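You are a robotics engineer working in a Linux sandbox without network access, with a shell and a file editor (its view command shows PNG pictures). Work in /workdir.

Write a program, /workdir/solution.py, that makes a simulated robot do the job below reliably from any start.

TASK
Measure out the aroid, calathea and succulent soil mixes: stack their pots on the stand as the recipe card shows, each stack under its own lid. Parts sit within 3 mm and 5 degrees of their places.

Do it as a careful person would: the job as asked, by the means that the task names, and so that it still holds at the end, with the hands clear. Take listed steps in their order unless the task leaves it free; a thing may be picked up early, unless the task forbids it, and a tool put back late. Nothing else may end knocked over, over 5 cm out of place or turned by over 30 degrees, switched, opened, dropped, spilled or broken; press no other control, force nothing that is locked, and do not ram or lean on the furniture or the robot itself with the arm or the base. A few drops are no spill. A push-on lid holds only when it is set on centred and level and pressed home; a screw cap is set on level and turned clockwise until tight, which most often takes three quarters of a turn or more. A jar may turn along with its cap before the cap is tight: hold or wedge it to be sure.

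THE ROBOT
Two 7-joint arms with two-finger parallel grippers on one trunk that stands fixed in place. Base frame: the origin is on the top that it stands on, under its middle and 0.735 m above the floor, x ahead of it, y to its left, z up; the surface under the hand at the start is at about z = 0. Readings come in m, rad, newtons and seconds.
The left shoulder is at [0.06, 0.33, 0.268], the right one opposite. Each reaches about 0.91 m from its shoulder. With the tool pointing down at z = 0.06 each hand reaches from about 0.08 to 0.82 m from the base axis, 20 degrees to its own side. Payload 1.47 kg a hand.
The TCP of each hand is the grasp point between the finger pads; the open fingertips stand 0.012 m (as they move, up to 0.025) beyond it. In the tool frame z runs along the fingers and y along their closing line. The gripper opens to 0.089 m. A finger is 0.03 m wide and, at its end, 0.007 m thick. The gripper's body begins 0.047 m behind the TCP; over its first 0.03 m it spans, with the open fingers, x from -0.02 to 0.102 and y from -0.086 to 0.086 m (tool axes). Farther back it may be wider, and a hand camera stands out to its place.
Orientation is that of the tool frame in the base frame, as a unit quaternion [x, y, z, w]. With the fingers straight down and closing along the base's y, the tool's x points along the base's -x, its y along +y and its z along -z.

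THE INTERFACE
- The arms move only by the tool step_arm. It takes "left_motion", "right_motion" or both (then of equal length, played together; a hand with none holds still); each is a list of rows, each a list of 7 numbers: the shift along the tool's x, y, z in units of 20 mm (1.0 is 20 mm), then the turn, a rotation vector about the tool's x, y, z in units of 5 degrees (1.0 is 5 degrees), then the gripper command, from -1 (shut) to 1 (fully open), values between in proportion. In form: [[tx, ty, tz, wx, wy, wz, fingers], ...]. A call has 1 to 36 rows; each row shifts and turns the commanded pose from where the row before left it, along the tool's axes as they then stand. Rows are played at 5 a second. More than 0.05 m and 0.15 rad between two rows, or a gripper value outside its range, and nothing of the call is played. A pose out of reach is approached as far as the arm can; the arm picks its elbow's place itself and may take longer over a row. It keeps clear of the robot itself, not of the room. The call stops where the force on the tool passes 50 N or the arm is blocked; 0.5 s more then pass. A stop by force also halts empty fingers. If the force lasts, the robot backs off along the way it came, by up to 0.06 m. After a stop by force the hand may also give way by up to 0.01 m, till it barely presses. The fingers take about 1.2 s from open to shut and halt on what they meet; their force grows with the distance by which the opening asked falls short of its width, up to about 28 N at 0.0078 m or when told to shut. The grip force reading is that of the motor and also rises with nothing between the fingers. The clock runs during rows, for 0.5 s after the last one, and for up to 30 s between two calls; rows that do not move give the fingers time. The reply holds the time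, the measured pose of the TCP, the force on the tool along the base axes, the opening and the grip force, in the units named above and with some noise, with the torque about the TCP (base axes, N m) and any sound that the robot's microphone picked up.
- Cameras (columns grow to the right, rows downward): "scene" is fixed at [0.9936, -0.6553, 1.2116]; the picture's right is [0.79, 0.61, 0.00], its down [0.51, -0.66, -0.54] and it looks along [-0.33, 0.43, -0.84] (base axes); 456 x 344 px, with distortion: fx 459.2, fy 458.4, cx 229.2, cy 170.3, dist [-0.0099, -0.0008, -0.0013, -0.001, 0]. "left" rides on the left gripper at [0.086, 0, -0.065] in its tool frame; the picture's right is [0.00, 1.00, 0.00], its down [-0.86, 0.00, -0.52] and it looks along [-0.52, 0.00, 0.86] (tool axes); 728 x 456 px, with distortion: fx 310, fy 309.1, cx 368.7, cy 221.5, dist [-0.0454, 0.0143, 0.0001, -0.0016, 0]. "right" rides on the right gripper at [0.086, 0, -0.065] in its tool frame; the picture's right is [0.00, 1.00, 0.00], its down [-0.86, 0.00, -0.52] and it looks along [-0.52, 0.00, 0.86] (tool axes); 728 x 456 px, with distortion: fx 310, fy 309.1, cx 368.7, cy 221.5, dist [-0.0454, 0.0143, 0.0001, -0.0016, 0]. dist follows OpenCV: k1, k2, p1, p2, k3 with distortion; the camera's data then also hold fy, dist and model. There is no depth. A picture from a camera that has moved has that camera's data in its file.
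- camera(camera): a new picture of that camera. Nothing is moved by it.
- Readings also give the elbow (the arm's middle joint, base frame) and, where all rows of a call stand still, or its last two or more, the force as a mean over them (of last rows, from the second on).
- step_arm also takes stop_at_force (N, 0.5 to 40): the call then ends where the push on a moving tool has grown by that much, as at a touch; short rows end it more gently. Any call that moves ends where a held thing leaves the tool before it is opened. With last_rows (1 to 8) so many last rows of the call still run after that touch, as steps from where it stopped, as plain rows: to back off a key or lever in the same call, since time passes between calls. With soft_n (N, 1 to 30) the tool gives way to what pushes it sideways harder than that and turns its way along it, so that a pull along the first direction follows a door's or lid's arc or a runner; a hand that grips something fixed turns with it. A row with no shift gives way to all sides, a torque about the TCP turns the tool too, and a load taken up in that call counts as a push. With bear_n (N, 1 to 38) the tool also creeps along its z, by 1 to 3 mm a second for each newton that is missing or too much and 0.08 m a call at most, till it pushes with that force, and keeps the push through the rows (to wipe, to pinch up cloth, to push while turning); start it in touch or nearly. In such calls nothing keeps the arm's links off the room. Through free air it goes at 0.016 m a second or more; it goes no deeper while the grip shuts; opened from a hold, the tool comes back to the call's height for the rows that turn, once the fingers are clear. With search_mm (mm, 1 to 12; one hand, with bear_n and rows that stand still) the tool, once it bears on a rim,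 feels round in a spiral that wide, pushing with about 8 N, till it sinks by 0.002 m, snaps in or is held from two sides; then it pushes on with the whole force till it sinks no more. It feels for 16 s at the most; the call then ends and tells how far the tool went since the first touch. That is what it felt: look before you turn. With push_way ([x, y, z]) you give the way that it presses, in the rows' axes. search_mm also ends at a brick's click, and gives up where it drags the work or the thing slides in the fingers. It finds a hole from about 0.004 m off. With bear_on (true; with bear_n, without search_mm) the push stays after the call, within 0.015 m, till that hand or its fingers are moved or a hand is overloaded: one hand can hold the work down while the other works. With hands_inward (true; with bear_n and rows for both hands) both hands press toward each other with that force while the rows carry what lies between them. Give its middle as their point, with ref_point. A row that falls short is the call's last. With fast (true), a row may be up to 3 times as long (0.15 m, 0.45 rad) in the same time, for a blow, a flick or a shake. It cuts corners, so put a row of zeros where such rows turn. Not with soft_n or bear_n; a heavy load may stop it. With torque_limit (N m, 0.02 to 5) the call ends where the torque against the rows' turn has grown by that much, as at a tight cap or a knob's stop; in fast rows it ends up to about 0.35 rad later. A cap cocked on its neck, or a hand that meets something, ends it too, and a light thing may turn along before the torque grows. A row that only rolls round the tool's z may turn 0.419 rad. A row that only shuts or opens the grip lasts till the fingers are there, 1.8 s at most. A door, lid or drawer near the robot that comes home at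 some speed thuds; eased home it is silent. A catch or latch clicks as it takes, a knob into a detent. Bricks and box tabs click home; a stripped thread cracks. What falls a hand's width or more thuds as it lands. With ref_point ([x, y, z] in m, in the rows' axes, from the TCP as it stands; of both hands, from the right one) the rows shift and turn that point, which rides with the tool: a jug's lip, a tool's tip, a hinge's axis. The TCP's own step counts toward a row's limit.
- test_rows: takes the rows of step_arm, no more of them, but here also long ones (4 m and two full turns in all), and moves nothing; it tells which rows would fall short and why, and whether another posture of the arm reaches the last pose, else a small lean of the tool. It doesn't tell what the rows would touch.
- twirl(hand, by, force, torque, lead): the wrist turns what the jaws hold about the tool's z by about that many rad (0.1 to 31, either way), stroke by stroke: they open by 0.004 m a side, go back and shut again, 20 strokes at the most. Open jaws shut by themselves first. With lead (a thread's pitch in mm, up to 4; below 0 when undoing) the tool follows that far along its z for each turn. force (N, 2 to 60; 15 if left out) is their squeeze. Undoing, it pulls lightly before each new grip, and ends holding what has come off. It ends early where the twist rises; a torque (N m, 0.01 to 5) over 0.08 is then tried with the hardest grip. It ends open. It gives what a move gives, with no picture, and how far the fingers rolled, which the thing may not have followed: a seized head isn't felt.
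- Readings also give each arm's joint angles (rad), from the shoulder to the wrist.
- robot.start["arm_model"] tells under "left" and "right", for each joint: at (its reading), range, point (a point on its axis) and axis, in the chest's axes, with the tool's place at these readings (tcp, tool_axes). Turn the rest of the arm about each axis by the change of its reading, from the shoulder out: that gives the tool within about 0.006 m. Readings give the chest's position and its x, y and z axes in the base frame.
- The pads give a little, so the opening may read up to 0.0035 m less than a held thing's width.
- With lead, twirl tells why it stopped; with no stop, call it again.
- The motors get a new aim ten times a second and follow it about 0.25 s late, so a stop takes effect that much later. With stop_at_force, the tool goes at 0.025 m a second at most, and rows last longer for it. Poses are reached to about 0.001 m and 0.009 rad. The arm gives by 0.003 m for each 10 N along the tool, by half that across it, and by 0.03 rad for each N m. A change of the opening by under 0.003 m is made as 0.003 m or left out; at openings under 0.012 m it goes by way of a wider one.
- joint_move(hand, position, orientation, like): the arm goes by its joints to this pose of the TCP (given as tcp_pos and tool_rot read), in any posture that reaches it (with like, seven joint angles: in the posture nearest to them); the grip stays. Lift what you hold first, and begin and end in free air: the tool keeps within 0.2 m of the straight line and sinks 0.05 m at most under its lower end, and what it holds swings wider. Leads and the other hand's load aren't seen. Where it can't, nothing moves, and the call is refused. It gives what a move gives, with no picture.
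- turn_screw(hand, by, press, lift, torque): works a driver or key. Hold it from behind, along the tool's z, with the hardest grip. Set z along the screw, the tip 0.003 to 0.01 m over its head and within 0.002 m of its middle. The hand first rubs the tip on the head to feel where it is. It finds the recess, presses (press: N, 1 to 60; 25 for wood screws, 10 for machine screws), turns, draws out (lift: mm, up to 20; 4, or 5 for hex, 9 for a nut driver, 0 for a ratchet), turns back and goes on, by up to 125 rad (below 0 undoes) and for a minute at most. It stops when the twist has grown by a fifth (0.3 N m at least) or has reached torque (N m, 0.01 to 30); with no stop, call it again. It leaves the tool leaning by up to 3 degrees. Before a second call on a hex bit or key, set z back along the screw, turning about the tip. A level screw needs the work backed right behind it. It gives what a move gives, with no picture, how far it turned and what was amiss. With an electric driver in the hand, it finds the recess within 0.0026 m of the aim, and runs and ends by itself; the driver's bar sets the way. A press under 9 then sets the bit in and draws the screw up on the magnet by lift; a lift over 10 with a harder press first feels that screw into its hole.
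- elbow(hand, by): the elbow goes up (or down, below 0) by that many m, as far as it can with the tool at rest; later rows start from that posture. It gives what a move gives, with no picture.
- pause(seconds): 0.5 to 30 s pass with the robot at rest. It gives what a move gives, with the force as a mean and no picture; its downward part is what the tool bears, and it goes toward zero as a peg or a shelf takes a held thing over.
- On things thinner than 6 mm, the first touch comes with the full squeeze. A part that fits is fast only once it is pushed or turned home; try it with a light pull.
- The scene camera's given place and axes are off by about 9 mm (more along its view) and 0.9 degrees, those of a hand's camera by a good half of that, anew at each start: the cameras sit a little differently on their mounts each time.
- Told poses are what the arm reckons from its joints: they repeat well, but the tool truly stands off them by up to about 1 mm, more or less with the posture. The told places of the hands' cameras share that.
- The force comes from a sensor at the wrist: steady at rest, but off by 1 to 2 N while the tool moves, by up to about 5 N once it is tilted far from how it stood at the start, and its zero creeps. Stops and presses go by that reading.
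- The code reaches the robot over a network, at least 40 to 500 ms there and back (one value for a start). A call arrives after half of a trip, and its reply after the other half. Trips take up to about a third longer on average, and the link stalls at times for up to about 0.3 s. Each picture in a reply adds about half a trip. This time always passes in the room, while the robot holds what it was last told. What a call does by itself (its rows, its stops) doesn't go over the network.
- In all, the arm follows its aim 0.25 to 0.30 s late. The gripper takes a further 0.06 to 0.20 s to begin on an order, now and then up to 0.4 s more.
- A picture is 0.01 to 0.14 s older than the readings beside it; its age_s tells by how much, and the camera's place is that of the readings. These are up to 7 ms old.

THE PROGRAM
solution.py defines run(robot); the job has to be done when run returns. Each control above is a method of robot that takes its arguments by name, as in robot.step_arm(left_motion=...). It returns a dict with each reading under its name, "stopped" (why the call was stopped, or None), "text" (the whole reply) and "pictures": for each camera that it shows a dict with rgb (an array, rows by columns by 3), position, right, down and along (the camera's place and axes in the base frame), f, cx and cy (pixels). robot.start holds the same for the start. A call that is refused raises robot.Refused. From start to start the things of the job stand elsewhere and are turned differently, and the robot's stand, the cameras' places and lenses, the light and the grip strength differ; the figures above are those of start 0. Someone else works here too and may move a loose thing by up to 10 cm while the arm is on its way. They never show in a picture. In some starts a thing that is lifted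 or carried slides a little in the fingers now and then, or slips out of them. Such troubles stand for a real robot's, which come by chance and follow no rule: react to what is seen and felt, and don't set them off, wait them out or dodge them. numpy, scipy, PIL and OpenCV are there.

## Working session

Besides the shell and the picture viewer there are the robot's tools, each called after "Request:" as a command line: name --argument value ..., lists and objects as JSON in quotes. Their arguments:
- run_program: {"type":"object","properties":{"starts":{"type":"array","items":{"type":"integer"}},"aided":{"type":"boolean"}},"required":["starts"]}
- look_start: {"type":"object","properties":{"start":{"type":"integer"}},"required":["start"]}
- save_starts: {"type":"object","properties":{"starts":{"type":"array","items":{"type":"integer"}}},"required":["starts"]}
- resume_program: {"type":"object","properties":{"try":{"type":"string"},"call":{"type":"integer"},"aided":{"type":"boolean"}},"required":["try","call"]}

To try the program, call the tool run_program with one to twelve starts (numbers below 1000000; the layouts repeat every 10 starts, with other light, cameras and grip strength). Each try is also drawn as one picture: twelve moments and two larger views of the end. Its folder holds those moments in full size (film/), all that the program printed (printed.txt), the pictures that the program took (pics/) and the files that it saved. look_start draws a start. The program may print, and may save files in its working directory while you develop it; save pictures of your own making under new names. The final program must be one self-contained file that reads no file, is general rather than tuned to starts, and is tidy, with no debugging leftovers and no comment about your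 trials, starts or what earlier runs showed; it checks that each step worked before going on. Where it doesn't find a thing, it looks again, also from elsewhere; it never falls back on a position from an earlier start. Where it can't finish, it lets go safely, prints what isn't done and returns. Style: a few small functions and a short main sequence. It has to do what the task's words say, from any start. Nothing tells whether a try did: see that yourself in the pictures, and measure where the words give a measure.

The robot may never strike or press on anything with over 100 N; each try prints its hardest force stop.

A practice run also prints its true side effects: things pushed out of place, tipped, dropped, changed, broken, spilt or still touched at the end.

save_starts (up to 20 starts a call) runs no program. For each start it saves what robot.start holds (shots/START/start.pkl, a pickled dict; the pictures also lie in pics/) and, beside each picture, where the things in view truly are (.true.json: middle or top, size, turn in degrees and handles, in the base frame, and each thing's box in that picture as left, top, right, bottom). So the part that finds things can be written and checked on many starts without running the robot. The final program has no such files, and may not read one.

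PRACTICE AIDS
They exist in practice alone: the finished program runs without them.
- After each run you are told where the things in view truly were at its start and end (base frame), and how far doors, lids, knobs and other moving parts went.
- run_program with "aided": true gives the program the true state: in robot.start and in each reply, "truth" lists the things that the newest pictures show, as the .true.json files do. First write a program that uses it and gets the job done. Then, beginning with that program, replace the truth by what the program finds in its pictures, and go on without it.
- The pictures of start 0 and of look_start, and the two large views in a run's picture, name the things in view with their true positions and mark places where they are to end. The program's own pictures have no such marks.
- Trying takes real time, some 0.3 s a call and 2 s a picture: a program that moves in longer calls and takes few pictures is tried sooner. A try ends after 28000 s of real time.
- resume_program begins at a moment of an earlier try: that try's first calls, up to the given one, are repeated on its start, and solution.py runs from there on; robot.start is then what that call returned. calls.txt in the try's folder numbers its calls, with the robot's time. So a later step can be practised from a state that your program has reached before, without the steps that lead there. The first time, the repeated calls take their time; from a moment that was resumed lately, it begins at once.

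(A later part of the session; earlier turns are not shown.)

View /workdir/v/a.png

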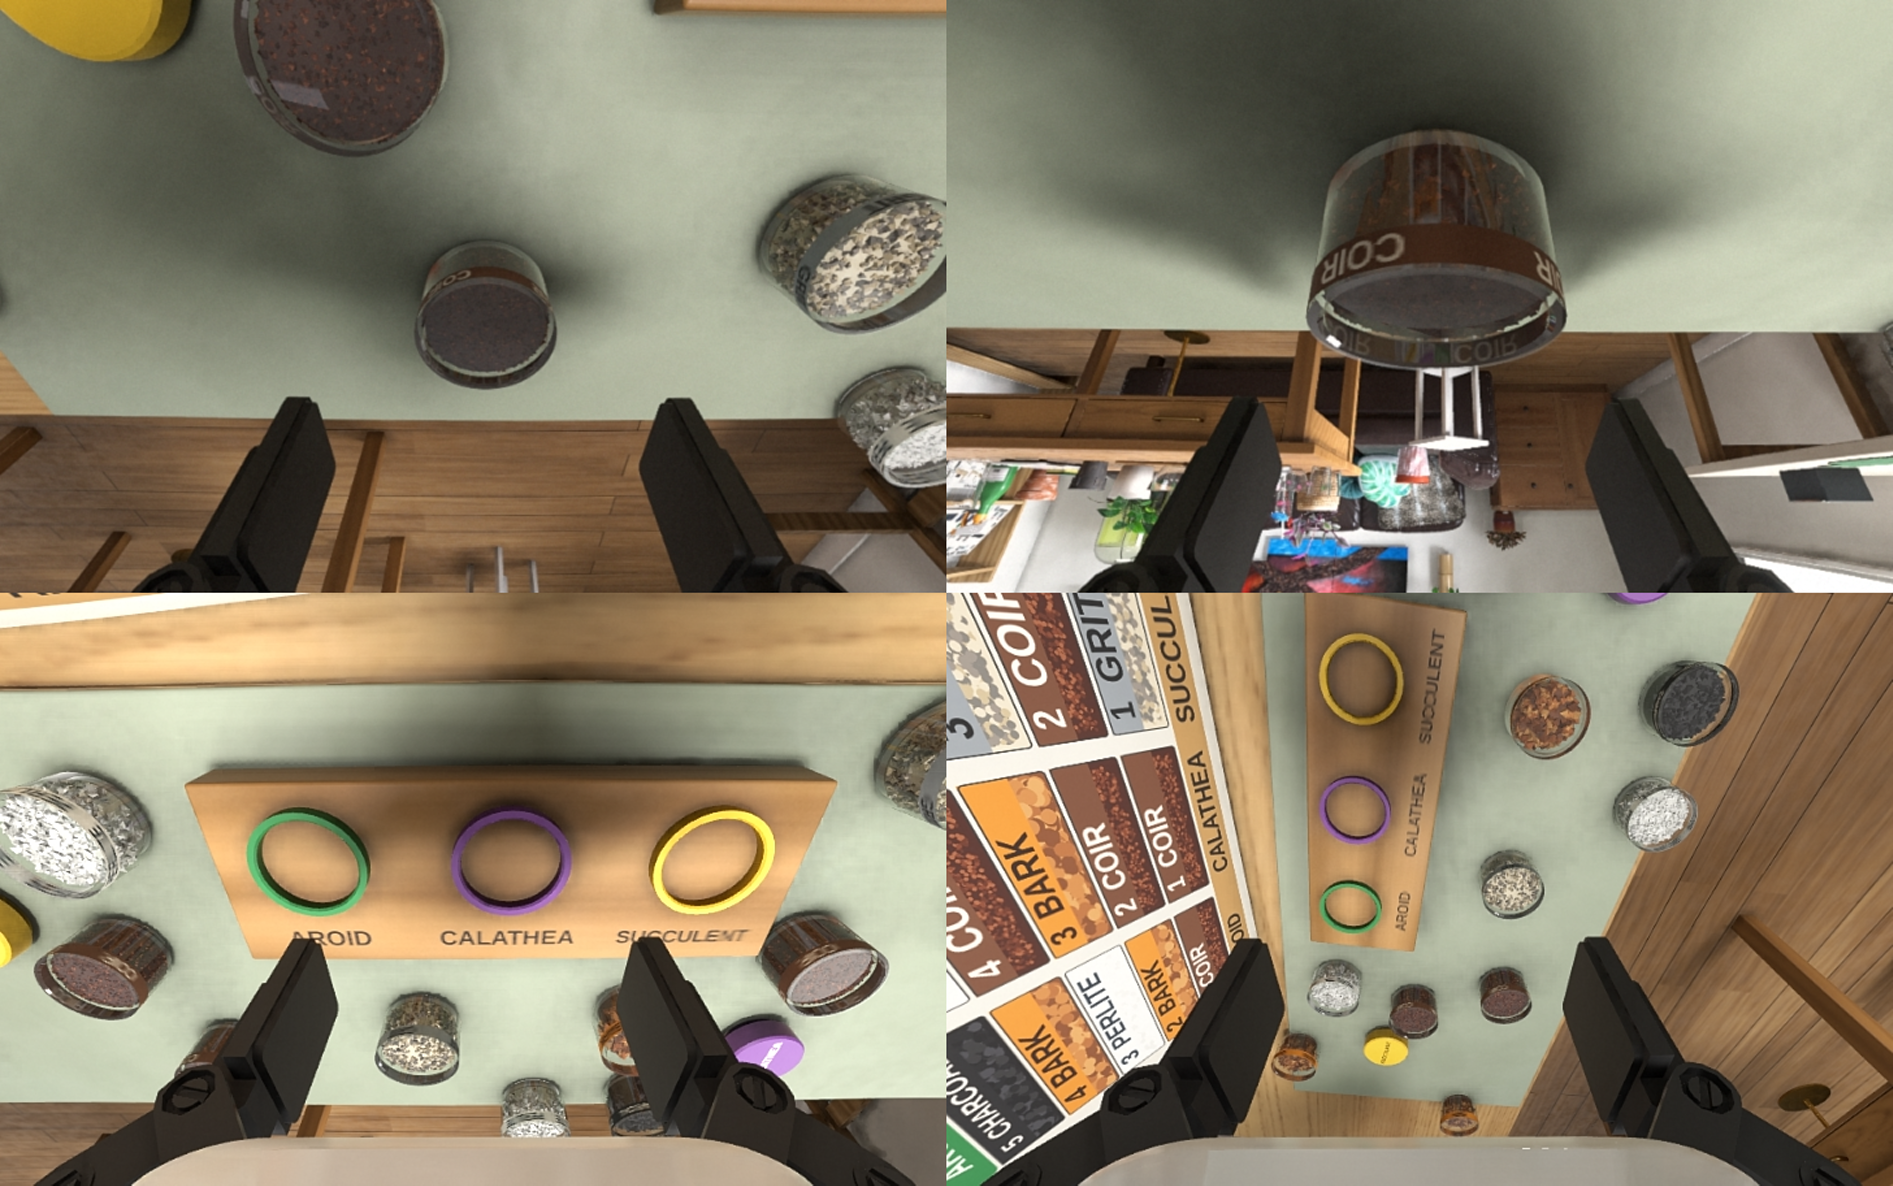

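```bash
cd /workdir; mkdir -p dev; cat > dev/base.py <<'E'
import numpy as np, time, pickle
from scipy.spatial.transform import Rotation as Rot

def down(yaw=0., pitch=0., roll=0.):
    R0=np.array([[-1,0,0],[0,1,0],[0,0,-1.]])
    return Rot.from_euler('z',yaw,degrees=True).as_matrix()@R0@Rot.from_euler('YX',[pitch,roll],degrees=True).as_matrix()
CAM=np.array([0.086,0,-0.065]); ALONG=np.array([-0.518,0,0.8554])
def aim(target,R,dist):
    return np.array(target)-R@(CAM+ALONG*dist)

class A:
    def __init__(s,robot):
        s.r=robot; s.last=robot.start; s.shots=[]
        s.p={h:np.array(robot.start[h+'_tcp_pos']) for h in ('left','right')}
        s.R={h:Rot.from_quat(robot.start[h+'_tool_rot']).as_matrix() for h in ('left','right')}
        s.g={'left':1,'right':1}
    def rows(s,h,p,R,g,step=0.04,ast=0.14):
        p0,R0=s.p[h],s.R[h]
        w=Rot.from_matrix(R0.T@R).as_rotvec()
        n=int(max(1,np.ceil(np.linalg.norm(p-p0)/step),np.ceil(np.linalg.norm(w)/ast)))
        out=[]
        for i in range(n):
            Ri=R0@Rot.from_rotvec(w*i/n).as_matrix()
            out.append([float(v) for v in list(Ri.T@(p-p0)/n/0.02)+list(np.degrees(w/n)/5)+[g]])
        s.p[h]=np.array(p);s.R[h]=R
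        return out
    def go(s,h,p=None,R=None,g=None,step=0.04,still=1,tag='',**k):
        p=s.p[h] if p is None else np.array(p); R=s.R[h] if R is None else R
        g=s.g[h] if g is None else g; s.g[h]=g
        rows=s.rows(h,np.array(p),R,g,step)+[[0,0,0,0,0,0,g]]*still
        while rows:
            o=s.r.step_arm(**{h+'_motion':rows[:36]},**k); rows=rows[36:]
            if o['stopped']: break
        s.last=o
        Rm=Rot.from_quat(o[h+'_tool_rot']).as_matrix()
        extra=[l for l in o['text'].split('\n') if not l.split(':')[0] in o and 'joints allow' not in l]
        print(tag,h,'t',o['time_s'],np.round(p,4),'err',np.round((np.array(o[h+'_tcp_pos'])-p)*1000,1),'%.2fdeg'%np.degrees(Rot.from_matrix(R.T@Rm).magnitude()),'F',o[h+'_force'],'T',o[h+'_wrist_torque'],'op',o[h+'_opening'],o[h+'_finger_force'],'j7',o[h+'_joint angles'][6],'el',o[h+'_elbow'][2],o['stopped'] or '',extra or '')
        if o['stopped']:
            s.p[h]=np.array(o[h+'_tcp_pos'])
        return o
    def shot(s,h,tag=''):
        o=s.r.camera(camera=h)
        s.shots.append(dict(o['pictures'][h],hand=h,tag=tag,truth=o.get('truth'),tcp=s.last.get(h+'_tcp_pos'),rot=s.last.get(h+'_tool_rot'),opening=s.last.get(h+'_opening')))
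        return o
    def save(s):
        pickle.dump(s.shots,open('shots.pkl','wb'))
E
cat > dev/e2.py <<'E'
def run(robot):
    a=A(robot)
    C=[0.41,0,0.03]
    a.go('right',[0.42,-0.36,0.30],down(-20))
    for h,sg in (('left',1),('right',-1)):
        for yaw,pitch,roll,d in [(0,0,0,.26),(0,0,0,.17),(10,20,0,.2),(45,0,0,.2),(90,0,0,.24),(90,20,15,.24),(135,0,0,.2),(180,0,0,.24),(180,20,0,.2),(180,-15,0,.22)]:
            R=down(sg*yaw,pitch,sg*roll)
            p=aim(C,R,d)
            a.go(h,p,R,tag='cal')
            a.shot(h,'cal')
        a.go(h,[0.42,0,0.30],down(sg*180)); a.shot(h,'card')
        a.go(h,[0.42,0,0.25],down(sg*180,-25)); a.shot(h,'card')
        a.go(h,[0.45,sg*0.2,0.3],down(sg*90))
        a.go(h,[0.42,sg*0.36,0.30],down(sg*20))
    a.shot('scene')
    a.save()
E
cat dev/base.py dev/e2.py > solution.py
```

```text
(no output)
```

Request:
run_program --starts '[0]'

```text
start 0: the program ran to its end; ended at 63 s after 54 calls; force stops 0; side effects: none; picture: runs/003_start0/film.png
truly, at the start (base frame, m): coco coir pot middle [0.566, -0.177, 0.027], turned -103.0 degrees; orchid bark pot middle [0.529, 0.101, 0.027], turned -161.0 degrees; perlite pot middle [0.556, 0.446, 0.027], turned -2.0 degrees; orchid bark pot middle [0.561, -0.421, 0.027], turned 147.0 degrees; charcoal pot middle [0.624, 0.124, 0.027], turned -23.0 degrees; aroid lid middle [0.438, 0.31, 0.019], turned -87.0 degrees; coco coir pot middle [0.474, -0.215, 0.027], turned -104.0 degrees; coco coir pot middle [0.392, 0.424, 0.027], turned -96.0 degrees; orchid bark pot middle [0.343, -0.315, 0.027], turned -92.0 degrees; coco coir pot middle [0.474, 0.196, 0.027], turned 177.0 degrees; perlite pot middle [0.636, 0.042, 0.027], turned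 -20.0 degrees; calathea lid middle [0.566, 0.201, 0.019], turned 178.0 degrees; grit pot middle [0.358, 0.212, 0.027], turned -92.0 degrees; coco coir pot middle [0.32, 0.289, 0.025], turned 104.0 degrees; grit pot middle [0.538, -0.039, 0.027], turned 153.0 degrees; perlite pot middle [0.388, -0.19, 0.027], turned -59.0 degrees
truly, at the end (base frame, m): coco coir pot middle [0.566, -0.177, 0.027], turned -103.0 degrees; orchid bark pot middle [0.529, 0.101, 0.027], turned -161.0 degrees; perlite pot middle [0.556, 0.446, 0.027], turned -2.0 degrees; orchid bark pot middle [0.561, -0.421, 0.027], turned 147.0 degrees; charcoal pot middle [0.624, 0.124, 0.027], turned -23.0 degrees; aroid lid middle [0.438, 0.31, 0.019], turned -87.0 degrees; coco coir pot middle [0.474, -0.215, 0.027], turned -104.0 degrees; coco coir pot middle [0.392, 0.424, 0.027], turned -96.0 degrees; orchid bark pot middle [0.343, -0.315, 0.027], turned -92.0 degrees; coco coir pot middle [0.474, 0.196, 0.027], turned 177.0 degrees; perlite pot middle [0.636, 0.042, 0.027], turned -20.0 degrees; calathea lid middle [0.566, 0.201, 0.019], turned 178.0 degrees; grit pot middle [0.358, 0.212, 0.027], turned -92.0 degrees; coco coir pot middle [0.32, 0.289, 0.025], turned 104.0 degrees; grit pot middle [0.538, -0.039, 0.027], turned 153.0 degrees; perlite pot middle [0.388, -0.19, 0.027], turned -59.0 degrees
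0.   0.1 -0.1] 0.11deg F [0.0, -0.2, -0.2] T [0.04, 0.0, 0.0] op 0.0888 0.1 j7 0.728 el 0.5591  
 left t 25.3 [0.42 0.   0.25] err [ 0.1  0.1 -0.1] 0.39deg F [-0.2, -0.2, -0.2] T [0.02, -0.03, -0.01] op 0.0888 0.0 j7 0.452 el 0.5218  
 left t 28.8 [0.45 0.2  0.3 ] err [ 0.1  0.  -0.2] 0.20deg F [0.0, -0.1, 0.0] T [0.01, 0.0, 0.0] op 0.0888 0.1 j7 -1.086 el 0.5601  
 left t 31.4 [0.42 0.36 0.3 ] err [ 0.5 -0.5 -0.2] 0.12deg F [0.1, -0.2, -0.1] T [0.02, 0.01, 0.0] op 0.0888 0.1 j7 -2.365 el 0.51  
cal right t 34.3 [0.3613 0.     0.1874] err [-0.   0.8 -0.7] 0.32deg F [0.0, -0.1, 0.2] T [0.01, -0.01, 0.0] op 0.0888 0.0 j7 -2.26 el 0.562  
cal right t 35.9 [0.4079 0.     0.1104] err [-0.  -0.2 -0.5] 0.26deg F [-0.1, 0.2, 0.1] T [-0.02, -0.02, -0.01] op 0.0888 0.0 j7 -2.646 el 0.5359  
cal right t 37.6 [ 0.4294 -0.0034  0.1357] err [-0.2  0.6 -0.4] 0.35deg F [0.0, 0.0, 0.1] T [-0.01, 0.01, 0.0] op 0.0888 0.1 j7 -2.71 el 0.5069  
cal right t 40.0 [0.3976 0.0124 0.1361] err [-0.7  0.5 -0.1] 0.26deg F [-0.1, -0.1, 0.1] T [0.02, -0.01, -0.01] op 0.0888 0.0 j7 -1.862 el 0.5349  
cal right t 42.2 [0.41   0.0383 0.1703] err [ 0.2  0.7 -0.6] 0.18deg F [-0.1, 0.0, 0.0] T [0.01, -0.01, -0.01] op 0.0888 0.0 j7 -1.148 el 0.516  
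cal right t 44.1 [ 0.3737 -0.0103  0.1704] err [-0.4 -0.1 -1. ] 0.17deg F [-0.1, -0.1, 0.0] T [0.01, -0.02, -0.01] op 0.0888 0.1 j7 -1.407 el 0.546  
cal right t 46.5 [0.4224 0.0124 0.1361] err [-0.6  0.2 -0.7] 0.26deg F [-0.1, 0.0, 0.2] T [-0.01, -0.02, 0.0] op 0.0888 0.0 j7 -0.504 el 0.5011  
cal right t 48.8 [0.4483 0.     0.1703] err [ 0.1  0.5 -0.5] 0.23deg F [0.0, -0.1, 0.0] T [0.01, 0.0, 0.0] op 0.0888 0.1 j7 0.171 el 0.4811  
cal right t 50.5 [ 0.3903 -0.      0.1357] err [-0.3  0.4 -0.7] 0.14deg F [-0.2, -0.1, 0.0] T [0.01, -0.03, 0.0] op 0.0888 0.1 j7 0.241 el 0.458  
cal right t 52.5 [0.4689 0.     0.1418] err [ 0.4  0.2 -0.1] 0.31deg F [-0.2, 0.0, 0.0] T [0.0, -0.03, 0.0] op 0.0888 0.2 j7 0.133 el 0.4591  
 right t 54.6 [0.42 0.   0.3 ] err [-0.1  0.  -0.2] 0.32deg F [0.0, 0.2, 0.1] T [-0.02, 0.0, 0.0] op 0.0888 0.2 j7 0.311 el 0.517  
 right t 56.4 [0.42 0.   0.25] err [ 0.2  0.3 -0.8] 0.17deg F [-0.1, 0.1, 0.3] T [-0.01, -0.02, 0.01] op 0.0888 0.0 j7 0.246 el 0.4898  
 right t 59.9 [ 0.45 -0.2   0.3 ] err [-0.1 -0.2 -0.8] 0.23deg F [0.0, 0.0, 0.1] T [0.0, 0.0, 0.0] op 0.0888 0.0 j7 -1.52 el 0.5509  
 right t 62.7 [ 0.42 -0.36  0.3 ] err [-0.1  0.4 -0.7] 0.12deg F [0.0, 0.3, 0.1] T [-0.05, 0.0, 0.0] op 0.0888 0.0 j7 -3.047 el 0.5531
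```

```bash
cd /workdir; cat runs/003_start0/printed.txt | cut -c1-200 | head -16; ls runs/003_start0; cat > dev/mont.py <<'E'
import cv2,numpy as np,pickle,sys
def mont(ims,cols,out,scale=1.0):
    h=max(i.shape[0] for i in ims); w=max(i.shape[1] for i in ims)
    rows=-(-len(ims)//cols)
    M=np.zeros((rows*h,cols*w,3),np.uint8)
    for k,i in enumerate(ims):
        M[k//cols*h:k//cols*h+i.shape[0],k%cols*w:k%cols*w+i.shape[1]]=i
    if scale!=1: M=cv2.resize(M,None,fx=scale,fy=scale,interpolation=cv2.INTER_AREA if scale<1 else cv2.INTER_CUBIC)
    cv2.imwrite(out,M[:,:,::-1])
E
python3 -c "
import sys; sys.path.insert(0,'dev')
from mont import *
S=pickle.load(open('runs/003_start0/shots.pkl','rb'))
mont([s['rgb'] for s in S[:12]],3,'v/a.png',0.8)
"
```

```text
 right t 1.4 [ 0.42 -0.36  0.3 ] err [ 0.1  0.4 -0.3] 0.12deg F [-0.1, 0.3, 0.1] T [-0.05, 0.0, 0.0] op 0.0888 0.0 j7 -2.304 el 0.4958  
cal left t 3.3 [0.3613 0.     0.1874] err [ 0.1 -0.5 -0.6] 0.00deg F [0.0, 0.0, 0.0] T [0.0, 0.01, 0.0] op 0.0888 0.1 j7 -2.302 el 0.562  
cal left t 4.9 [0.4079 0.     0.1104] err [-0.  -0.3 -0. ] 0.00deg F [-0.1, 0.0, -0.1] T [-0.01, -0.02, 0.0] op 0.0888 0.0 j7 -2.449 el 0.5451  
cal left t 6.6 [0.4294 0.0034 0.1357] err [ 0.1 -0.3 -0.4] 0.26deg F [0.0, -0.4, 0.0] T [0.05, -0.01, -0.03] op 0.0888 0.1 j7 -2.571 el 0.521  
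cal left t 8.8 [ 0.3976 -0.0124  0.1361] err [ 0.4 -0.4 -0.4] 0.43deg F [-0.1, -0.1, -0.1] T [0.01, -0.01, 0.0] op 0.0888 0.0 j7 -1.637 el 0.549  
cal left t 11.1 [ 0.41   -0.0383  0.1703] err [-0.2 -1.  -0.4] 0.16deg F [-0.2, -0.2, 0.2] T [0.03, -0.03, 0.0] op 0.0888 0.1 j7 -0.834 el 0.5448  
cal left t 13.0 [0.3737 0.0103 0.1704] err [-0.5 -0.   0.2] 0.17deg F [0.4, 0.1, -0.1] T [-0.02, 0.04, -0.02] op 0.0888 0.1 j7 -0.639 el 0.564  
cal left t 15.4 [ 0.4224 -0.0124  0.1361] err [ 0.1 -0.2 -0.3] 0.08deg F [-0.1, 0.0, 0.1] T [0.0, -0.02, 0.01] op 0.0888 0.1 j7 -0.119 el 0.5431  
cal left t 17.7 [ 0.4483 -0.      0.1703] err [ 0.2 -0.6 -0.4] 0.28deg F [0.1, 0.0, -0.1] T [-0.01, 0.01, -0.01] op 0.0888 0.2 j7 0.592 el 0.5441  
cal left t 19.4 [0.3903 0.     0.1357] err [-0.9 -1.  -0.7] 0.12deg F [0.2, 0.0, 0.3] T [0.0, 0.05, -0.01] op 0.0888 0.1 j7 1.262 el 0.5609  
cal left t 21.4 [ 0.4689 -0.      0.1418] err [ 0.  -0.7 -0.2] 0.26deg F [-0.2, -0.2, -0.2] T [0.03, -0.04, -0.01] op 0.0888 0.1 j7 0.389 el 0.506  
 left t 23.5 [0.42 0.   0.3 ] err [ 0.   0.1 -0.1] 0.11deg F [0.0, -0.2, -0.2] T [0.04, 0.0, 0.0] op 0.0888 0.1 j7 0.728 el 0.5591  
 left t 25.3 [0.42 0.   0.25] err [ 0.1  0.1 -0.1] 0.39deg F [-0.2, -0.2, -0.2] T [0.02, -0.03, -0.01] op 0.0888 0.0 j7 0.452 el 0.5218  
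 left t 28.8 [0.45 0.2  0.3 ] err [ 0.1  0.  -0.2] 0.20deg F [0.0, -0.1, 0.0] T [0.01, 0.0, 0.0] op 0.0888 0.1 j7 -1.086 el 0.5601  
 left t 31.4 [0.42 0.36 0.3 ] err [ 0.5 -0.5 -0.2] 0.12deg F [0.1, -0.2, -0.1] T [0.02, 0.01, 0.0] op 0.0888 0.1 j7 -2.365 el 0.51  
cal right t 34.3 [0.3613 0.     0.1874] err [-0.   0.8 -0.7] 0.32deg F [0.0, -0.1, 0.2] T [0.01, -0.01, 0.0] op 0.0888 0.0 j7 -2.26 el 0.562  
calls.txt
film
film.png
pics
printed.txt
shots.pkl
solution.py
```

View /workdir/v/a.png

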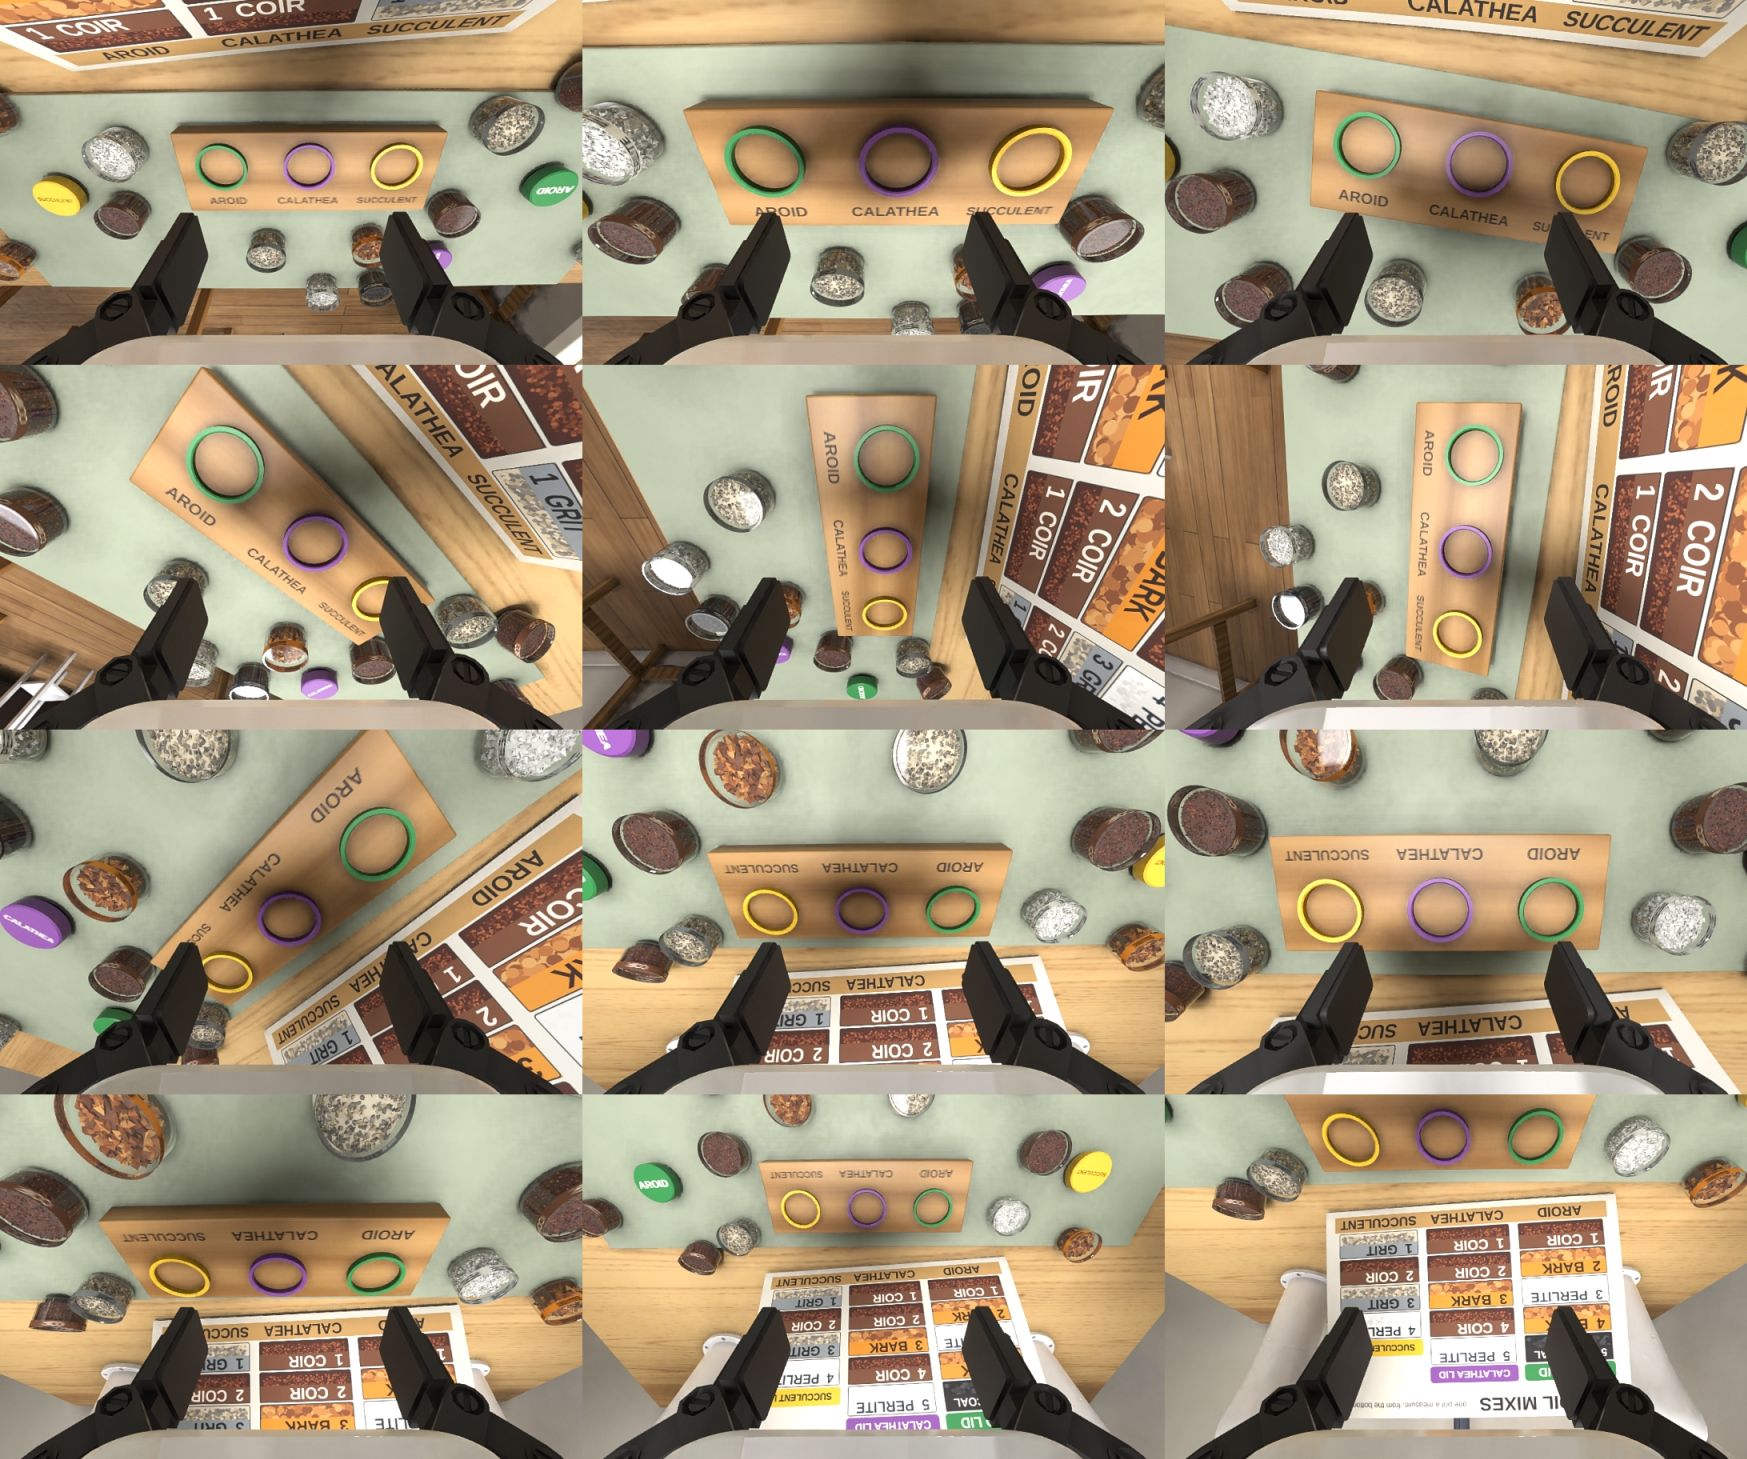

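```bash
cd /workdir; cat > dev/vis0.py <<'E'
import cv2, numpy as np
from scipy.optimize import least_squares
from scipy.spatial.transform import Rotation as Rot
class View:
    def __init__(s,pic,mount=np.zeros(6)):
        s.pic=pic; s.rgb=pic['rgb'].astype(np.float32)
        s.R0=Rot.from_matrix(np.array([pic['right'],pic['down'],pic['along']]).T).as_matrix()
        s.p0=np.array(pic['position'],float)
        s.set(mount)
    def set(s,m):
        s.p=s.p0+s.R0@m[:3]; s.R=s.R0@Rot.from_rotvec(m[3:]).as_matrix(); return s
    def px(s,P):
        c=(np.asarray(P)-s.p)@s.R
        z=np.maximum(c[...,2],1e-3); x=c[...,0]/z; y=c[...,1]/z
        k1,k2,p1,p2,k3=s.pic['dist']; r=np.minimum(x*x+y*y,3)
        d=1+r*(k1+r*(k2+r*k3))
        return np.stack([s.pic['f']*(x*d+2*p1*x*y+p2*(r+2*x*x))+s.pic['cx'],s.pic['fy']*(y*d+p1*(r+2*y*y)+2*p2*x*y)+s.pic['cy']],-1)
    def at(s,P,img=None):
        uv=s.px(P).astype(np.float32)
        return cv2.remap(s.rgb if img is None else img,uv[...,0],uv[...,1],cv2.INTER_LINEAR)
def grid(c,hx,hy,step):
    X,Y=np.meshgrid(np.arange(-hx,hx+1e-9,step),np.arange(-hy,hy+1e-9,step),indexing='ij')
    return np.stack([X,Y,0*X],-1)+c
def tint(rgb,k):
    r,g,b=np.moveaxis(rgb+8,-1,0)
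    return [(g-r)/(g+r),(b-g)/(b+g),(g-b)/(g+b)][k]
def find_ring(v,k,c,hx,hy):
    G=grid(c,hx+.035,hy+.035,.001)
    T=tint(v.at(G),k)
    r=np.linalg.norm(grid(0,.035,.035,.001),axis=2)
    K=np.exp(-((r-.0245)/.0025)**2).astype(np.float32)
    S=cv2.matchTemplate(T,K,cv2.TM_CCOEFF_NORMED,mask=(r<.034).astype(np.float32))
    S=np.nan_to_num(S,posinf=0,neginf=0)
    i,j=np.unravel_index(S.argmax(),S.shape)
    return G[i+35,j+35],S.max()
def refine_ring(v,k,c):
    a=np.linspace(0,2*np.pi,72,endpoint=False); u=np.stack([np.cos(a),np.sin(a),0*a],-1)
    r=np.arange(.017,.0325,.0002)
    for _ in range(2):
        T=tint(v.at(c+u[:,None]*r[None,:,None]),k)
        lo=np.median(T[:,[0,1,-2,-1]]); hi=np.median(T.max(1))
        W=np.clip((T-lo)/(hi-lo)*2.5-.75,0,1)
        m=(W*r).sum(1)/(W.sum(1)+1e-9)
        f=least_squares(lambda q:q[0]+u[:,:2]@q[1:]-m,[.0245,0,0],loss='cauchy',f_scale=.0002)
        c=c+[f.x[1],f.x[2],0]
    return c,f.x[0],np.mean(abs(f.fun)<.0005),np.percentile(W.sum(1),[10,50,90])*.2
E
cat > dev/t1.py <<'E'
import sys,pickle; sys.path.insert(0,'dev')
from vis0 import *
np.set_printoptions(precision=2,suppress=True,linewidth=150)
S=pickle.load(open(sys.argv[1],'rb'))
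out={}
for h in ('left','right'):
    V=[View(s) for s in S if s['hand']==h and s['tag']=='cal']
    m=np.zeros(6); C=np.array([[.41,y,.03] for y in (-.09,0,.09)])
    for it in range(2):
        obs=[]
        for i,v in enumerate(V):
            v.set(m)
            for k in range(3):
                c,sc=find_ring(v,k,C[k],.04,.04)
                c,r,q,w=refine_ring(v,k,c)
                if it and h=='left' and i<5: print(h,i,k,c*1000,'%.2f r %.2f q %.2f'%(sc,r*1000,q),w)
                if q>.8: obs.append((i,k,v.px(c)))
        def res(x):
            return np.concatenate([V[i].set(x[:6]).px(x[6:].reshape(3,3)[k])-uv for i,k,uv in obs])
        f=least_squares(res,np.r_[m,C.ravel()],loss='soft_l1',f_scale=.5,x_scale=.001)
        m=f.x[:6];C=f.x[6:].reshape(3,3)
        print(h,len(obs),'mount',m[:3]*1000,np.degrees(m[3:]),'rms',f.fun.std(),'\n',C*1000, np.linalg.norm(C[0]-C[2]))
    print(f.fun.reshape(-1,2).T)
    out[h]=(m,C)
pickle.dump(out,open('dev/cal0.pkl','wb'))
E
python3 dev/t1.py runs/003_start0/shots.pkl
```

```text
left 23 mount [  0.51   4.39 -11.99] [-0.71 -0.    0.04] rms 0.22006938064786252 
 [[401.87 -77.35  37.01]
 [401.37  15.03  36.51]
 [400.66 107.29  34.88]] 0.184661928099256
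left 0 0 [402.03 -77.53  37.01] 0.93 r 25.08 q 1.00 [4.08 5.04 6.71]
left 0 1 [401.7   14.83  36.51] 0.91 r 25.15 q 1.00 [4.4  5.5  6.84]
left 0 2 [399.76 106.72  34.88] 0.80 r 25.29 q 0.56 [0.19 2.3  3.98]
left 1 0 [401.9  -77.11  37.01] 0.90 r 25.14 q 1.00 [4.05 5.54 7.29]
left 1 1 [401.37  15.08  36.51] 0.90 r 25.14 q 1.00 [4.73 6.06 7.75]
left 1 2 [400.29 106.9   34.88] 0.84 r 24.92 q 0.81 [1.39 3.55 5.11]
left 2 0 [401.89 -77.43  37.01] 0.94 r 24.99 q 1.00 [3.98 4.37 5.9 ]
left 2 1 [401.47  14.96  36.51] 0.92 r 25.10 q 1.00 [4.24 4.88 5.83]
left 2 2 [400.72 107.45  34.88] 0.82 r 25.28 q 0.78 [1.87 3.   5.5 ]
left 3 0 [402.   -77.49  37.01] 0.94 r 25.01 q 1.00 [3.98 4.41 5.79]
left 3 1 [401.44  14.9   36.51] 0.90 r 25.17 q 1.00 [4.82 6.   7.52]
left 3 2 [401.16 106.15  34.88] 0.46 r 24.88 q 0.39 [0.   1.82 6.05]
left 4 0 [401.68 -76.93  37.01] 0.93 r 25.01 q 1.00 [3.92 4.58 5.49]
left 4 1 [401.15  15.36  36.51] 0.90 r 25.12 q 1.00 [5.01 5.83 7.63]
left 4 2 [400.41 106.62  34.88] 0.83 r 24.94 q 0.68 [0.92 3.64 4.79]
left 23 mount [  0.37   4.4  -12.48] [-0.7   0.03  0.16] rms 0.2159075297178102 
 [[401.7  -77.51  37.02]
 [401.4   15.07  36.51]
 [400.7  107.54  34.46]] 0.18507184574023802
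[[ 0.08  0.22 -0.4  -0.05 -0.05  0.12  0.13  0.39  0.19 -0.22 -0.29  0.13  0.1  -0.41 -0.26 -0.13 -0.12 -0.17  0.09  0.64  0.03  0.06  0.08]
 [-0.07 -0.27  0.08  0.09  0.01  0.07 -0.04  0.07  0.11 -0.61 -0.28  0.08 -0.06 -0.17 -0.    0.18  0.23  0.14  0.02 -0.12  0.27  0.1  -0.1 ]]
right 23 mount [-2.5  -6.93 -1.26] [-0.32 -0.09 -0.48] rms 0.49449130154389564 
 [[402.69 -77.56  38.07]
 [402.08  14.99  37.94]
 [401.6  107.11  36.78]] 0.18467910237174334
right 23 mount [-2.52 -6.94 -1.37] [-0.33 -0.08 -0.51] rms 0.4826430594236998 
 [[402.74 -77.57  38.15]
 [402.08  15.    37.99]
 [401.55 107.17  36.82]] 0.18474771266301845
[[-0.07  0.   -0.29 -0.61  0.37  0.42  0.11  0.01  0.04  0.05  1.62 -0.2  -0.32 -0.32 -0.19 -0.06  0.02 -0.1  -0.09  0.05  0.37  0.33 -0.12]
 [-0.02 -0.23 -0.05  0.27  0.3   0.03 -0.46 -0.27 -0.07 -0.07 -0.45 -0.2  -0.12  1.96  0.18  0.19 -0.07 -0.12  0.75 -0.42 -0.64  0.9   0.48]]
```

```bash
cd /workdir; python3 - <<'E'
import re
s=open('dev/vis0.py').read()
s=s.replace("(g-b)/(g+b)][k]","np.clip((g-b)/(abs(r-b)+10),0,1)][k]")
open('dev/vis0.py','w').write(s)
E
python3 dev/t1.py runs/003_start0/shots.pkl
```

```text
left 28 mount [  0.25   4.4  -10.85] [-0.7   0.08 -0.54] rms 0.26226183537411735 
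 [[402.72 -77.03  36.97]
 [401.24  14.85  36.49]
 [399.98 106.85  37.67]] 0.18390207460914695
left 0 0 [402.95 -77.28  36.97] 0.93 r 25.02 q 1.00 [4.07 5.02 6.71]
left 0 1 [401.55  14.78  36.49] 0.92 r 25.03 q 1.00 [4.37 5.52 6.82]
left 0 2 [400.18 106.96  37.67] 0.93 r 25.15 q 1.00 [4.08 4.4  5.1 ]
left 1 0 [402.85 -76.9   36.97] 0.91 r 25.05 q 1.00 [4.04 5.51 7.27]
left 1 1 [401.26  14.86  36.49] 0.91 r 24.96 q 1.00 [4.7  5.96 7.68]
left 1 2 [400.09 106.94  37.67] 0.87 r 25.19 q 1.00 [1.77 4.16 4.96]
left 2 0 [402.72 -77.1   36.97] 0.95 r 24.87 q 1.00 [3.96 4.36 5.88]
left 2 1 [401.37  14.79  36.49] 0.93 r 24.96 q 1.00 [4.19 4.86 5.79]
left 2 2 [399.9  106.44  37.67] 0.89 r 24.99 q 1.00 [5.11 5.82 7.68]
left 3 0 [402.83 -77.13  36.97] 0.94 r 24.92 q 1.00 [3.95 4.4  5.77]
left 3 1 [401.3   14.7   36.49] 0.91 r 25.01 q 1.00 [4.79 5.94 7.47]
left 3 2 [400.04 106.95  37.67] 0.43 r 25.08 q 0.56 [0.   4.2  5.33]
left 4 0 [402.35 -76.66  36.97] 0.93 r 24.89 q 1.00 [3.91 4.56 5.49]
left 4 1 [400.98  15.16  36.49] 0.91 r 25.00 q 1.00 [4.99 5.81 7.58]
left 4 2 [399.65 107.44  37.67] 0.89 r 25.11 q 1.00 [4.36 5.12 6.65]
left 27 mount [  0.33   4.34 -10.92] [-0.72  0.06 -0.36] rms 0.26054046222111754 
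 [[402.47 -77.    37.03]
 [401.3   14.89  36.56]
 [400.29 106.86  37.87]] 0.18387584908448107
[[ 0.26  0.13 -0.09 -0.36 -0.02 -0.18  0.09  0.13  0.58  0.28  0.21 -0.47 -0.31 -0.32  0.02  0.04 -0.03 -0.41 -0.26 -0.16 -0.17 -0.44  0.12  0.57
   0.5   0.23  0.1 ]
 [-0.18 -0.28 -0.15 -0.09  0.08 -0.05  0.03 -0.11  0.27  0.08  0.16 -0.51 -0.27 -0.33  0.15 -0.1   0.1  -0.17  0.04  0.26  0.2   0.43 -0.03 -0.12
   0.04  0.53  0.07]]
right 30 mount [-3.01 -6.69  0.57] [-0.26  0.04 -0.63] rms 0.2873047543952684 
 [[402.99 -76.95  37.86]
 [402.09  14.84  37.76]
 [401.19 106.59  39.48]] 0.18355359156854872
right 30 mount [-3.   -6.71  0.57] [-0.26  0.04 -0.66] rms 0.27338419774333556 
 [[403.04 -76.94  37.9 ]
 [402.09  14.85  37.78]
 [401.16 106.6   39.45]] 0.183550212625644
[[ 0.   -0.11 -0.08 -0.34 -0.28 -0.41  0.38  0.54  0.51  0.13  0.12  0.09 -0.    0.02  0.03 -0.26 -0.39 -0.26 -0.08  0.02 -0.04 -0.14 -0.12 -0.23
   0.12  0.46  0.35  0.32 -0.09 -0.07]
 [ 0.01 -0.19  0.02 -0.15  0.18  0.09  0.42  0.06  0.16 -0.4  -0.32 -0.36 -0.05 -0.03  0.04 -0.21  0.    0.34  0.22  0.17 -0.07 -0.08 -0.08 -0.
  -0.44 -0.55 -0.04  0.89  0.45  0.28]]
```

```bash
cd /workdir; cat > dev/e3.py <<'E'
def G(w): return w/0.0888*2-1
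def run(robot):
    a=A(robot)
    RING=[np.array([0.4028,-0.077]),np.array([0.4018,0.0148]),np.array([0.4008,0.1066])]
    h='right'; R=down(-179)
    a.go('left',[0.40,0.40,0.30],down(90))
    a.go(h,[0.5,-0.3,0.25],down(-90))
    a.go(h,[0.56,-0.29,0.08],R,g=G(0.052),still=6)
    a.go(h,[0.56,-0.29,0.02],step=0.002,stop_at_force=3,tag='mat touch')
    a.go(h,[0.56,-0.29,0.10],g=1)
    def pick(x,y,z=0.038):
        a.go(h,[x,y,0.22],g=1); a.shot(h,'high')
        a.go(h,[x,y,0.11]); a.shot(h,'above')
        a.go(h,[x,y,z],step=0.02,still=3); a.shot(h,'around')
        a.go(h,g=-1,still=8,tag='shut'); a.shot(h,'shut')
        a.go(h,[x,y,0.22],still=4,tag='lift'); a.shot(h,'held')
    def place(xy,z,probe=False,press=0):
        a.go(h,[xy[0],xy[1],0.22])
        a.go(h,[xy[0]-0.04,xy[1],z+0.04]); a.shot(h,'hover')
        a.go(h,[xy[0],xy[1],z+0.012],still=3); a.shot(h,'over')
        a.go(h,[xy[0],xy[1],z-0.01],step=0.001,stop_at_force=3,still=0,tag='down'); a.go(h,still=3,tag='rest'); a.shot(h,'seated')
        if probe:
            p=a.p[h]+[0,0,0.001]
            a.go(h,p,still=3)
            for d in ([1,0,0],[-1,0,0],[0,1,0],[0,-1,0]):
                for k in (0.0007,0.0014,0.002,0.0027):
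                    o=a.go(h,p+np.array(d)*k,still=3,tag='side')
                    if np.hypot(*o[h+'_force'][:2])>3: break
                a.go(h,p,still=1)
        if press:
            for k in range(5):
                a.go(h,a.p[h]-[0,0,0.001],still=3,tag='press')
            a.go(h,a.p[h]+[0,0,0.005],still=3,tag='unpress')
            a.go(h,a.p[h]+[0,0,0.003],still=3,tag='pull')
            a.go(h,a.p[h]-[0,0,0.003],still=3,tag='back')
        a.go(h,g=G(0.068),still=4,tag='open')
        a.go(h,a.p[h]+[0,0,0.07],step=0.02); o=a.shot(h,'after')
        print([(t['name'],t['centre'],t['tilt'],t['foot_top_z']) for t in o['truth'] if t['centre'][2]>0.04])
        a.go(h,[xy[0],xy[1],0.22])
    pick(0.566,-0.177); place(RING[0],0.038+0.025,True)
    pick(0.343,-0.315); place(RING[0],0.038+0.025+0.031,press=1)
    pick(0.388,-0.19); place(RING[0],0.038+0.025+0.062)
    pick(0.538,-0.039); place(RING[2],0.038+0.025)
    pick(0.624,0.124); place(RING[2],0.038+0.025+0.031)
    pick(0.449,-0.291); place(RING[2],0.038+0.025+0.062,press=1)
    a.save()
E
cat dev/base.py dev/e3.py > solution.py
```

```text
(no output)
```

Request:
run_program --starts '[0]' --aided true

```text
start 0: the program ran to its end; ended at 243 s after 174 calls; force stops 1, the hardest at 50 N; side effects: none; picture: runs/004_start0/film.png
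truly, at the start (base frame, m): coco coir pot middle [0.566, -0.177, 0.027], turned -103.0 degrees; orchid bark pot middle [0.529, 0.101, 0.027], turned -161.0 degrees; perlite pot middle [0.556, 0.446, 0.027], turned -2.0 degrees; orchid bark pot middle [0.561, -0.421, 0.027], turned 147.0 degrees; charcoal pot middle [0.624, 0.124, 0.027], turned -23.0 degrees; aroid lid middle [0.438, 0.31, 0.019], turned -87.0 degrees; coco coir pot middle [0.474, -0.215, 0.027], turned -104.0 degrees; coco coir pot middle [0.392, 0.424, 0.027], turned -96.0 degrees; orchid bark pot middle [0.343, -0.315, 0.027], turned -92.0 degrees; coco coir pot middle [0.474, 0.196, 0.027], turned 177.0 degrees; perlite pot middle [0.636, 0.042, 0.027], turned -20.0 degrees; calathea lid middle [0.566, 0.201, 0.019], turned 178.0 degrees; grit pot middle [0.358, 0.212, 0.027], turned -92.0 degrees; coco coir pot middle [0.32, 0.289, 0.025], turned 104.0 degrees; grit pot middle [0.538, -0.039, 0.027], turned 153.0 degrees; perlite pot middle [0.388, -0.19, 0.027], turned -59.0 degrees
truly, at the end (base frame, m): coco coir pot middle [0.402, -0.078, 0.051], turned -100.0 degrees; orchid bark pot middle [0.529, 0.101, 0.027], turned -161.0 degrees; perlite pot middle [0.556, 0.446, 0.027], turned -2.0 degrees; orchid bark pot middle [0.561, -0.421, 0.027], turned 147.0 degrees; charcoal pot middle [0.634, 0.121, 0.027], turned -16.0 degrees; aroid lid middle [0.438, 0.31, 0.019], turned -87.0 degrees; coco coir pot middle [0.474, -0.214, 0.027], turned -104.0 degrees; coco coir pot middle [0.392, 0.424, 0.027], turned -96.0 degrees; orchid bark pot middle [0.403, -0.078, 0.081], turned -93.0 degrees; coco coir pot middle [0.474, 0.196, 0.027], turned 177.0 degrees; perlite pot middle [0.636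, 0.042, 0.027], turned -20.0 degrees; calathea lid middle [0.566, 0.201, 0.019], turned 178.0 degrees; grit pot middle [0.358, 0.212, 0.027], turned -92.0 degrees; coco coir pot middle [0.319, 0.289, 0.025], turned 104.0 degrees; grit pot middle [0.401, 0.107, 0.051], turned 141.0 degrees; perlite pot middle [0.403, -0.078, 0.111], turned -59.0 degrees
0.02, -0.08, 0.0] op 0.0524 27.2 j7 0.559 el 0.509  
 right t 217.4 [0.3608 0.1066 0.165 ] err [-0.9 -0.6 -0.8] 0.19deg F [-0.3, -0.1, -0.2] T [0.01, -0.05, 0.0] op 0.0524 27.3 j7 0.595 el 0.5129  
 right t 219.3 [0.4008 0.1066 0.137 ] err [-0.4  0.2 -0.6] 0.15deg F [-0.2, -0.1, 0.2] T [0.01, -0.04, 0.0] op 0.0524 26.9 j7 0.494 el 0.4899  
down right t 224.7 [0.4008 0.1066 0.115 ] err [-0.5  0.  -1. ] 0.03deg F [-0.2, 0.0, 0.4] T [-0.01, -0.04, 0.0] op 0.0524 27.5 j7 0.476 el 0.484  
rest right t 226.2 [0.4008 0.1066 0.115 ] err [-0.5  0.1 -0.9] 0.15deg F [-0.4, -0.1, 0.3] T [0.01, -0.06, 0.0] op 0.0524 27.3 j7 0.476 el 0.484  
press right t 227.8 [0.4008 0.1066 0.114 ] err [-0.3 -0.2 -1.2] 0.03deg F [-0.3, 0.0, 0.4] T [0.01, -0.04, 0.0] op 0.0524 27.2 j7 0.476 el 0.4833  
press right t 229.3 [0.4008 0.1066 0.113 ] err [-0.2 -0.2 -1.2] 0.03deg F [-0.5, 0.0, 0.4] T [0.01, -0.08, -0.01] op 0.0524 27.3 j7 0.475 el 0.4829  
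press right t 230.7 [0.4008 0.1066 0.112 ] err [-0.2  0.1 -1.2] 0.15deg F [-0.4, -0.1, 0.3] T [0.01, -0.07, -0.01] op 0.0524 27.5 j7 0.475 el 0.4829  
press right t 232.2 [0.4008 0.1066 0.111 ] err [-0.4 -0.1 -1.4] 0.03deg F [-0.4, -0.2, 0.1] T [0.03, -0.05, 0.0] op 0.0524 26.7 j7 0.473 el 0.482  
press right t 233.6 [0.4008 0.1066 0.11  ] err [-0.3  0.  -1.6] 0.03deg F [-0.3, 0.0, 0.2] T [0.0, -0.04, 0.0] op 0.0524 26.7 j7 0.473 el 0.482  
unpress right t 235.1 [0.4008 0.1066 0.115 ] err [-0.5 -0.3 -1.4] 0.15deg F [-0.2, 0.0, 0.0] T [0.0, -0.04, -0.01] op 0.0524 27.9 j7 0.478 el 0.484  
pull right t 236.5 [0.4008 0.1066 0.118 ] err [-0.2  0.  -1.6] 0.15deg F [-0.3, -0.1, 0.1] T [0.02, -0.05, -0.01] op 0.0524 27.4 j7 0.482 el 0.485  
back right t 238.0 [0.4008 0.1066 0.115 ] err [-0.3  0.1 -1.2] 0.15deg F [-0.4, -0.1, 0.2] T [0.01, -0.07, 0.0] op 0.0524 27.2 j7 0.48 el 0.484  
open right t 240.0 [0.4008 0.1066 0.115 ] err [-0.3  0.1 -1.2] 0.03deg F [-0.5, -0.1, 0.3] T [0.01, -0.08, 0.0] op 0.0684 0.1 j7 0.48 el 0.484  
 right t 241.7 [0.4008 0.1066 0.185 ] err [-0.6  0.1 -1.3] 0.03deg F [-0.4, -0.2, 0.2] T [0.03, -0.07, 0.0] op 0.0684 0.1 j7 0.539 el 0.5031  
[('coco coir pot', [0.402, -0.078, 0.051], 0, [0.033, 0.069]), ('orchid bark pot', [0.403, -0.078, 0.081], 0, [0.063, 0.099]), ('grit pot', [0.401, 0.107, 0.051], 0, [0.033, 0.069]), ('perlite pot', [0.403, -0.078, 0.111], 0, [0.093, 0.129])]
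 right t 242.9 [0.4008 0.1066 0.22  ] err [-0.4 -0.2 -0.9] 0.12deg F [-0.3, -0.1, 0.2] T [0.02, -0.05, -0.01] op 0.0684 0.0 j7 0.569 el 0.5111
```

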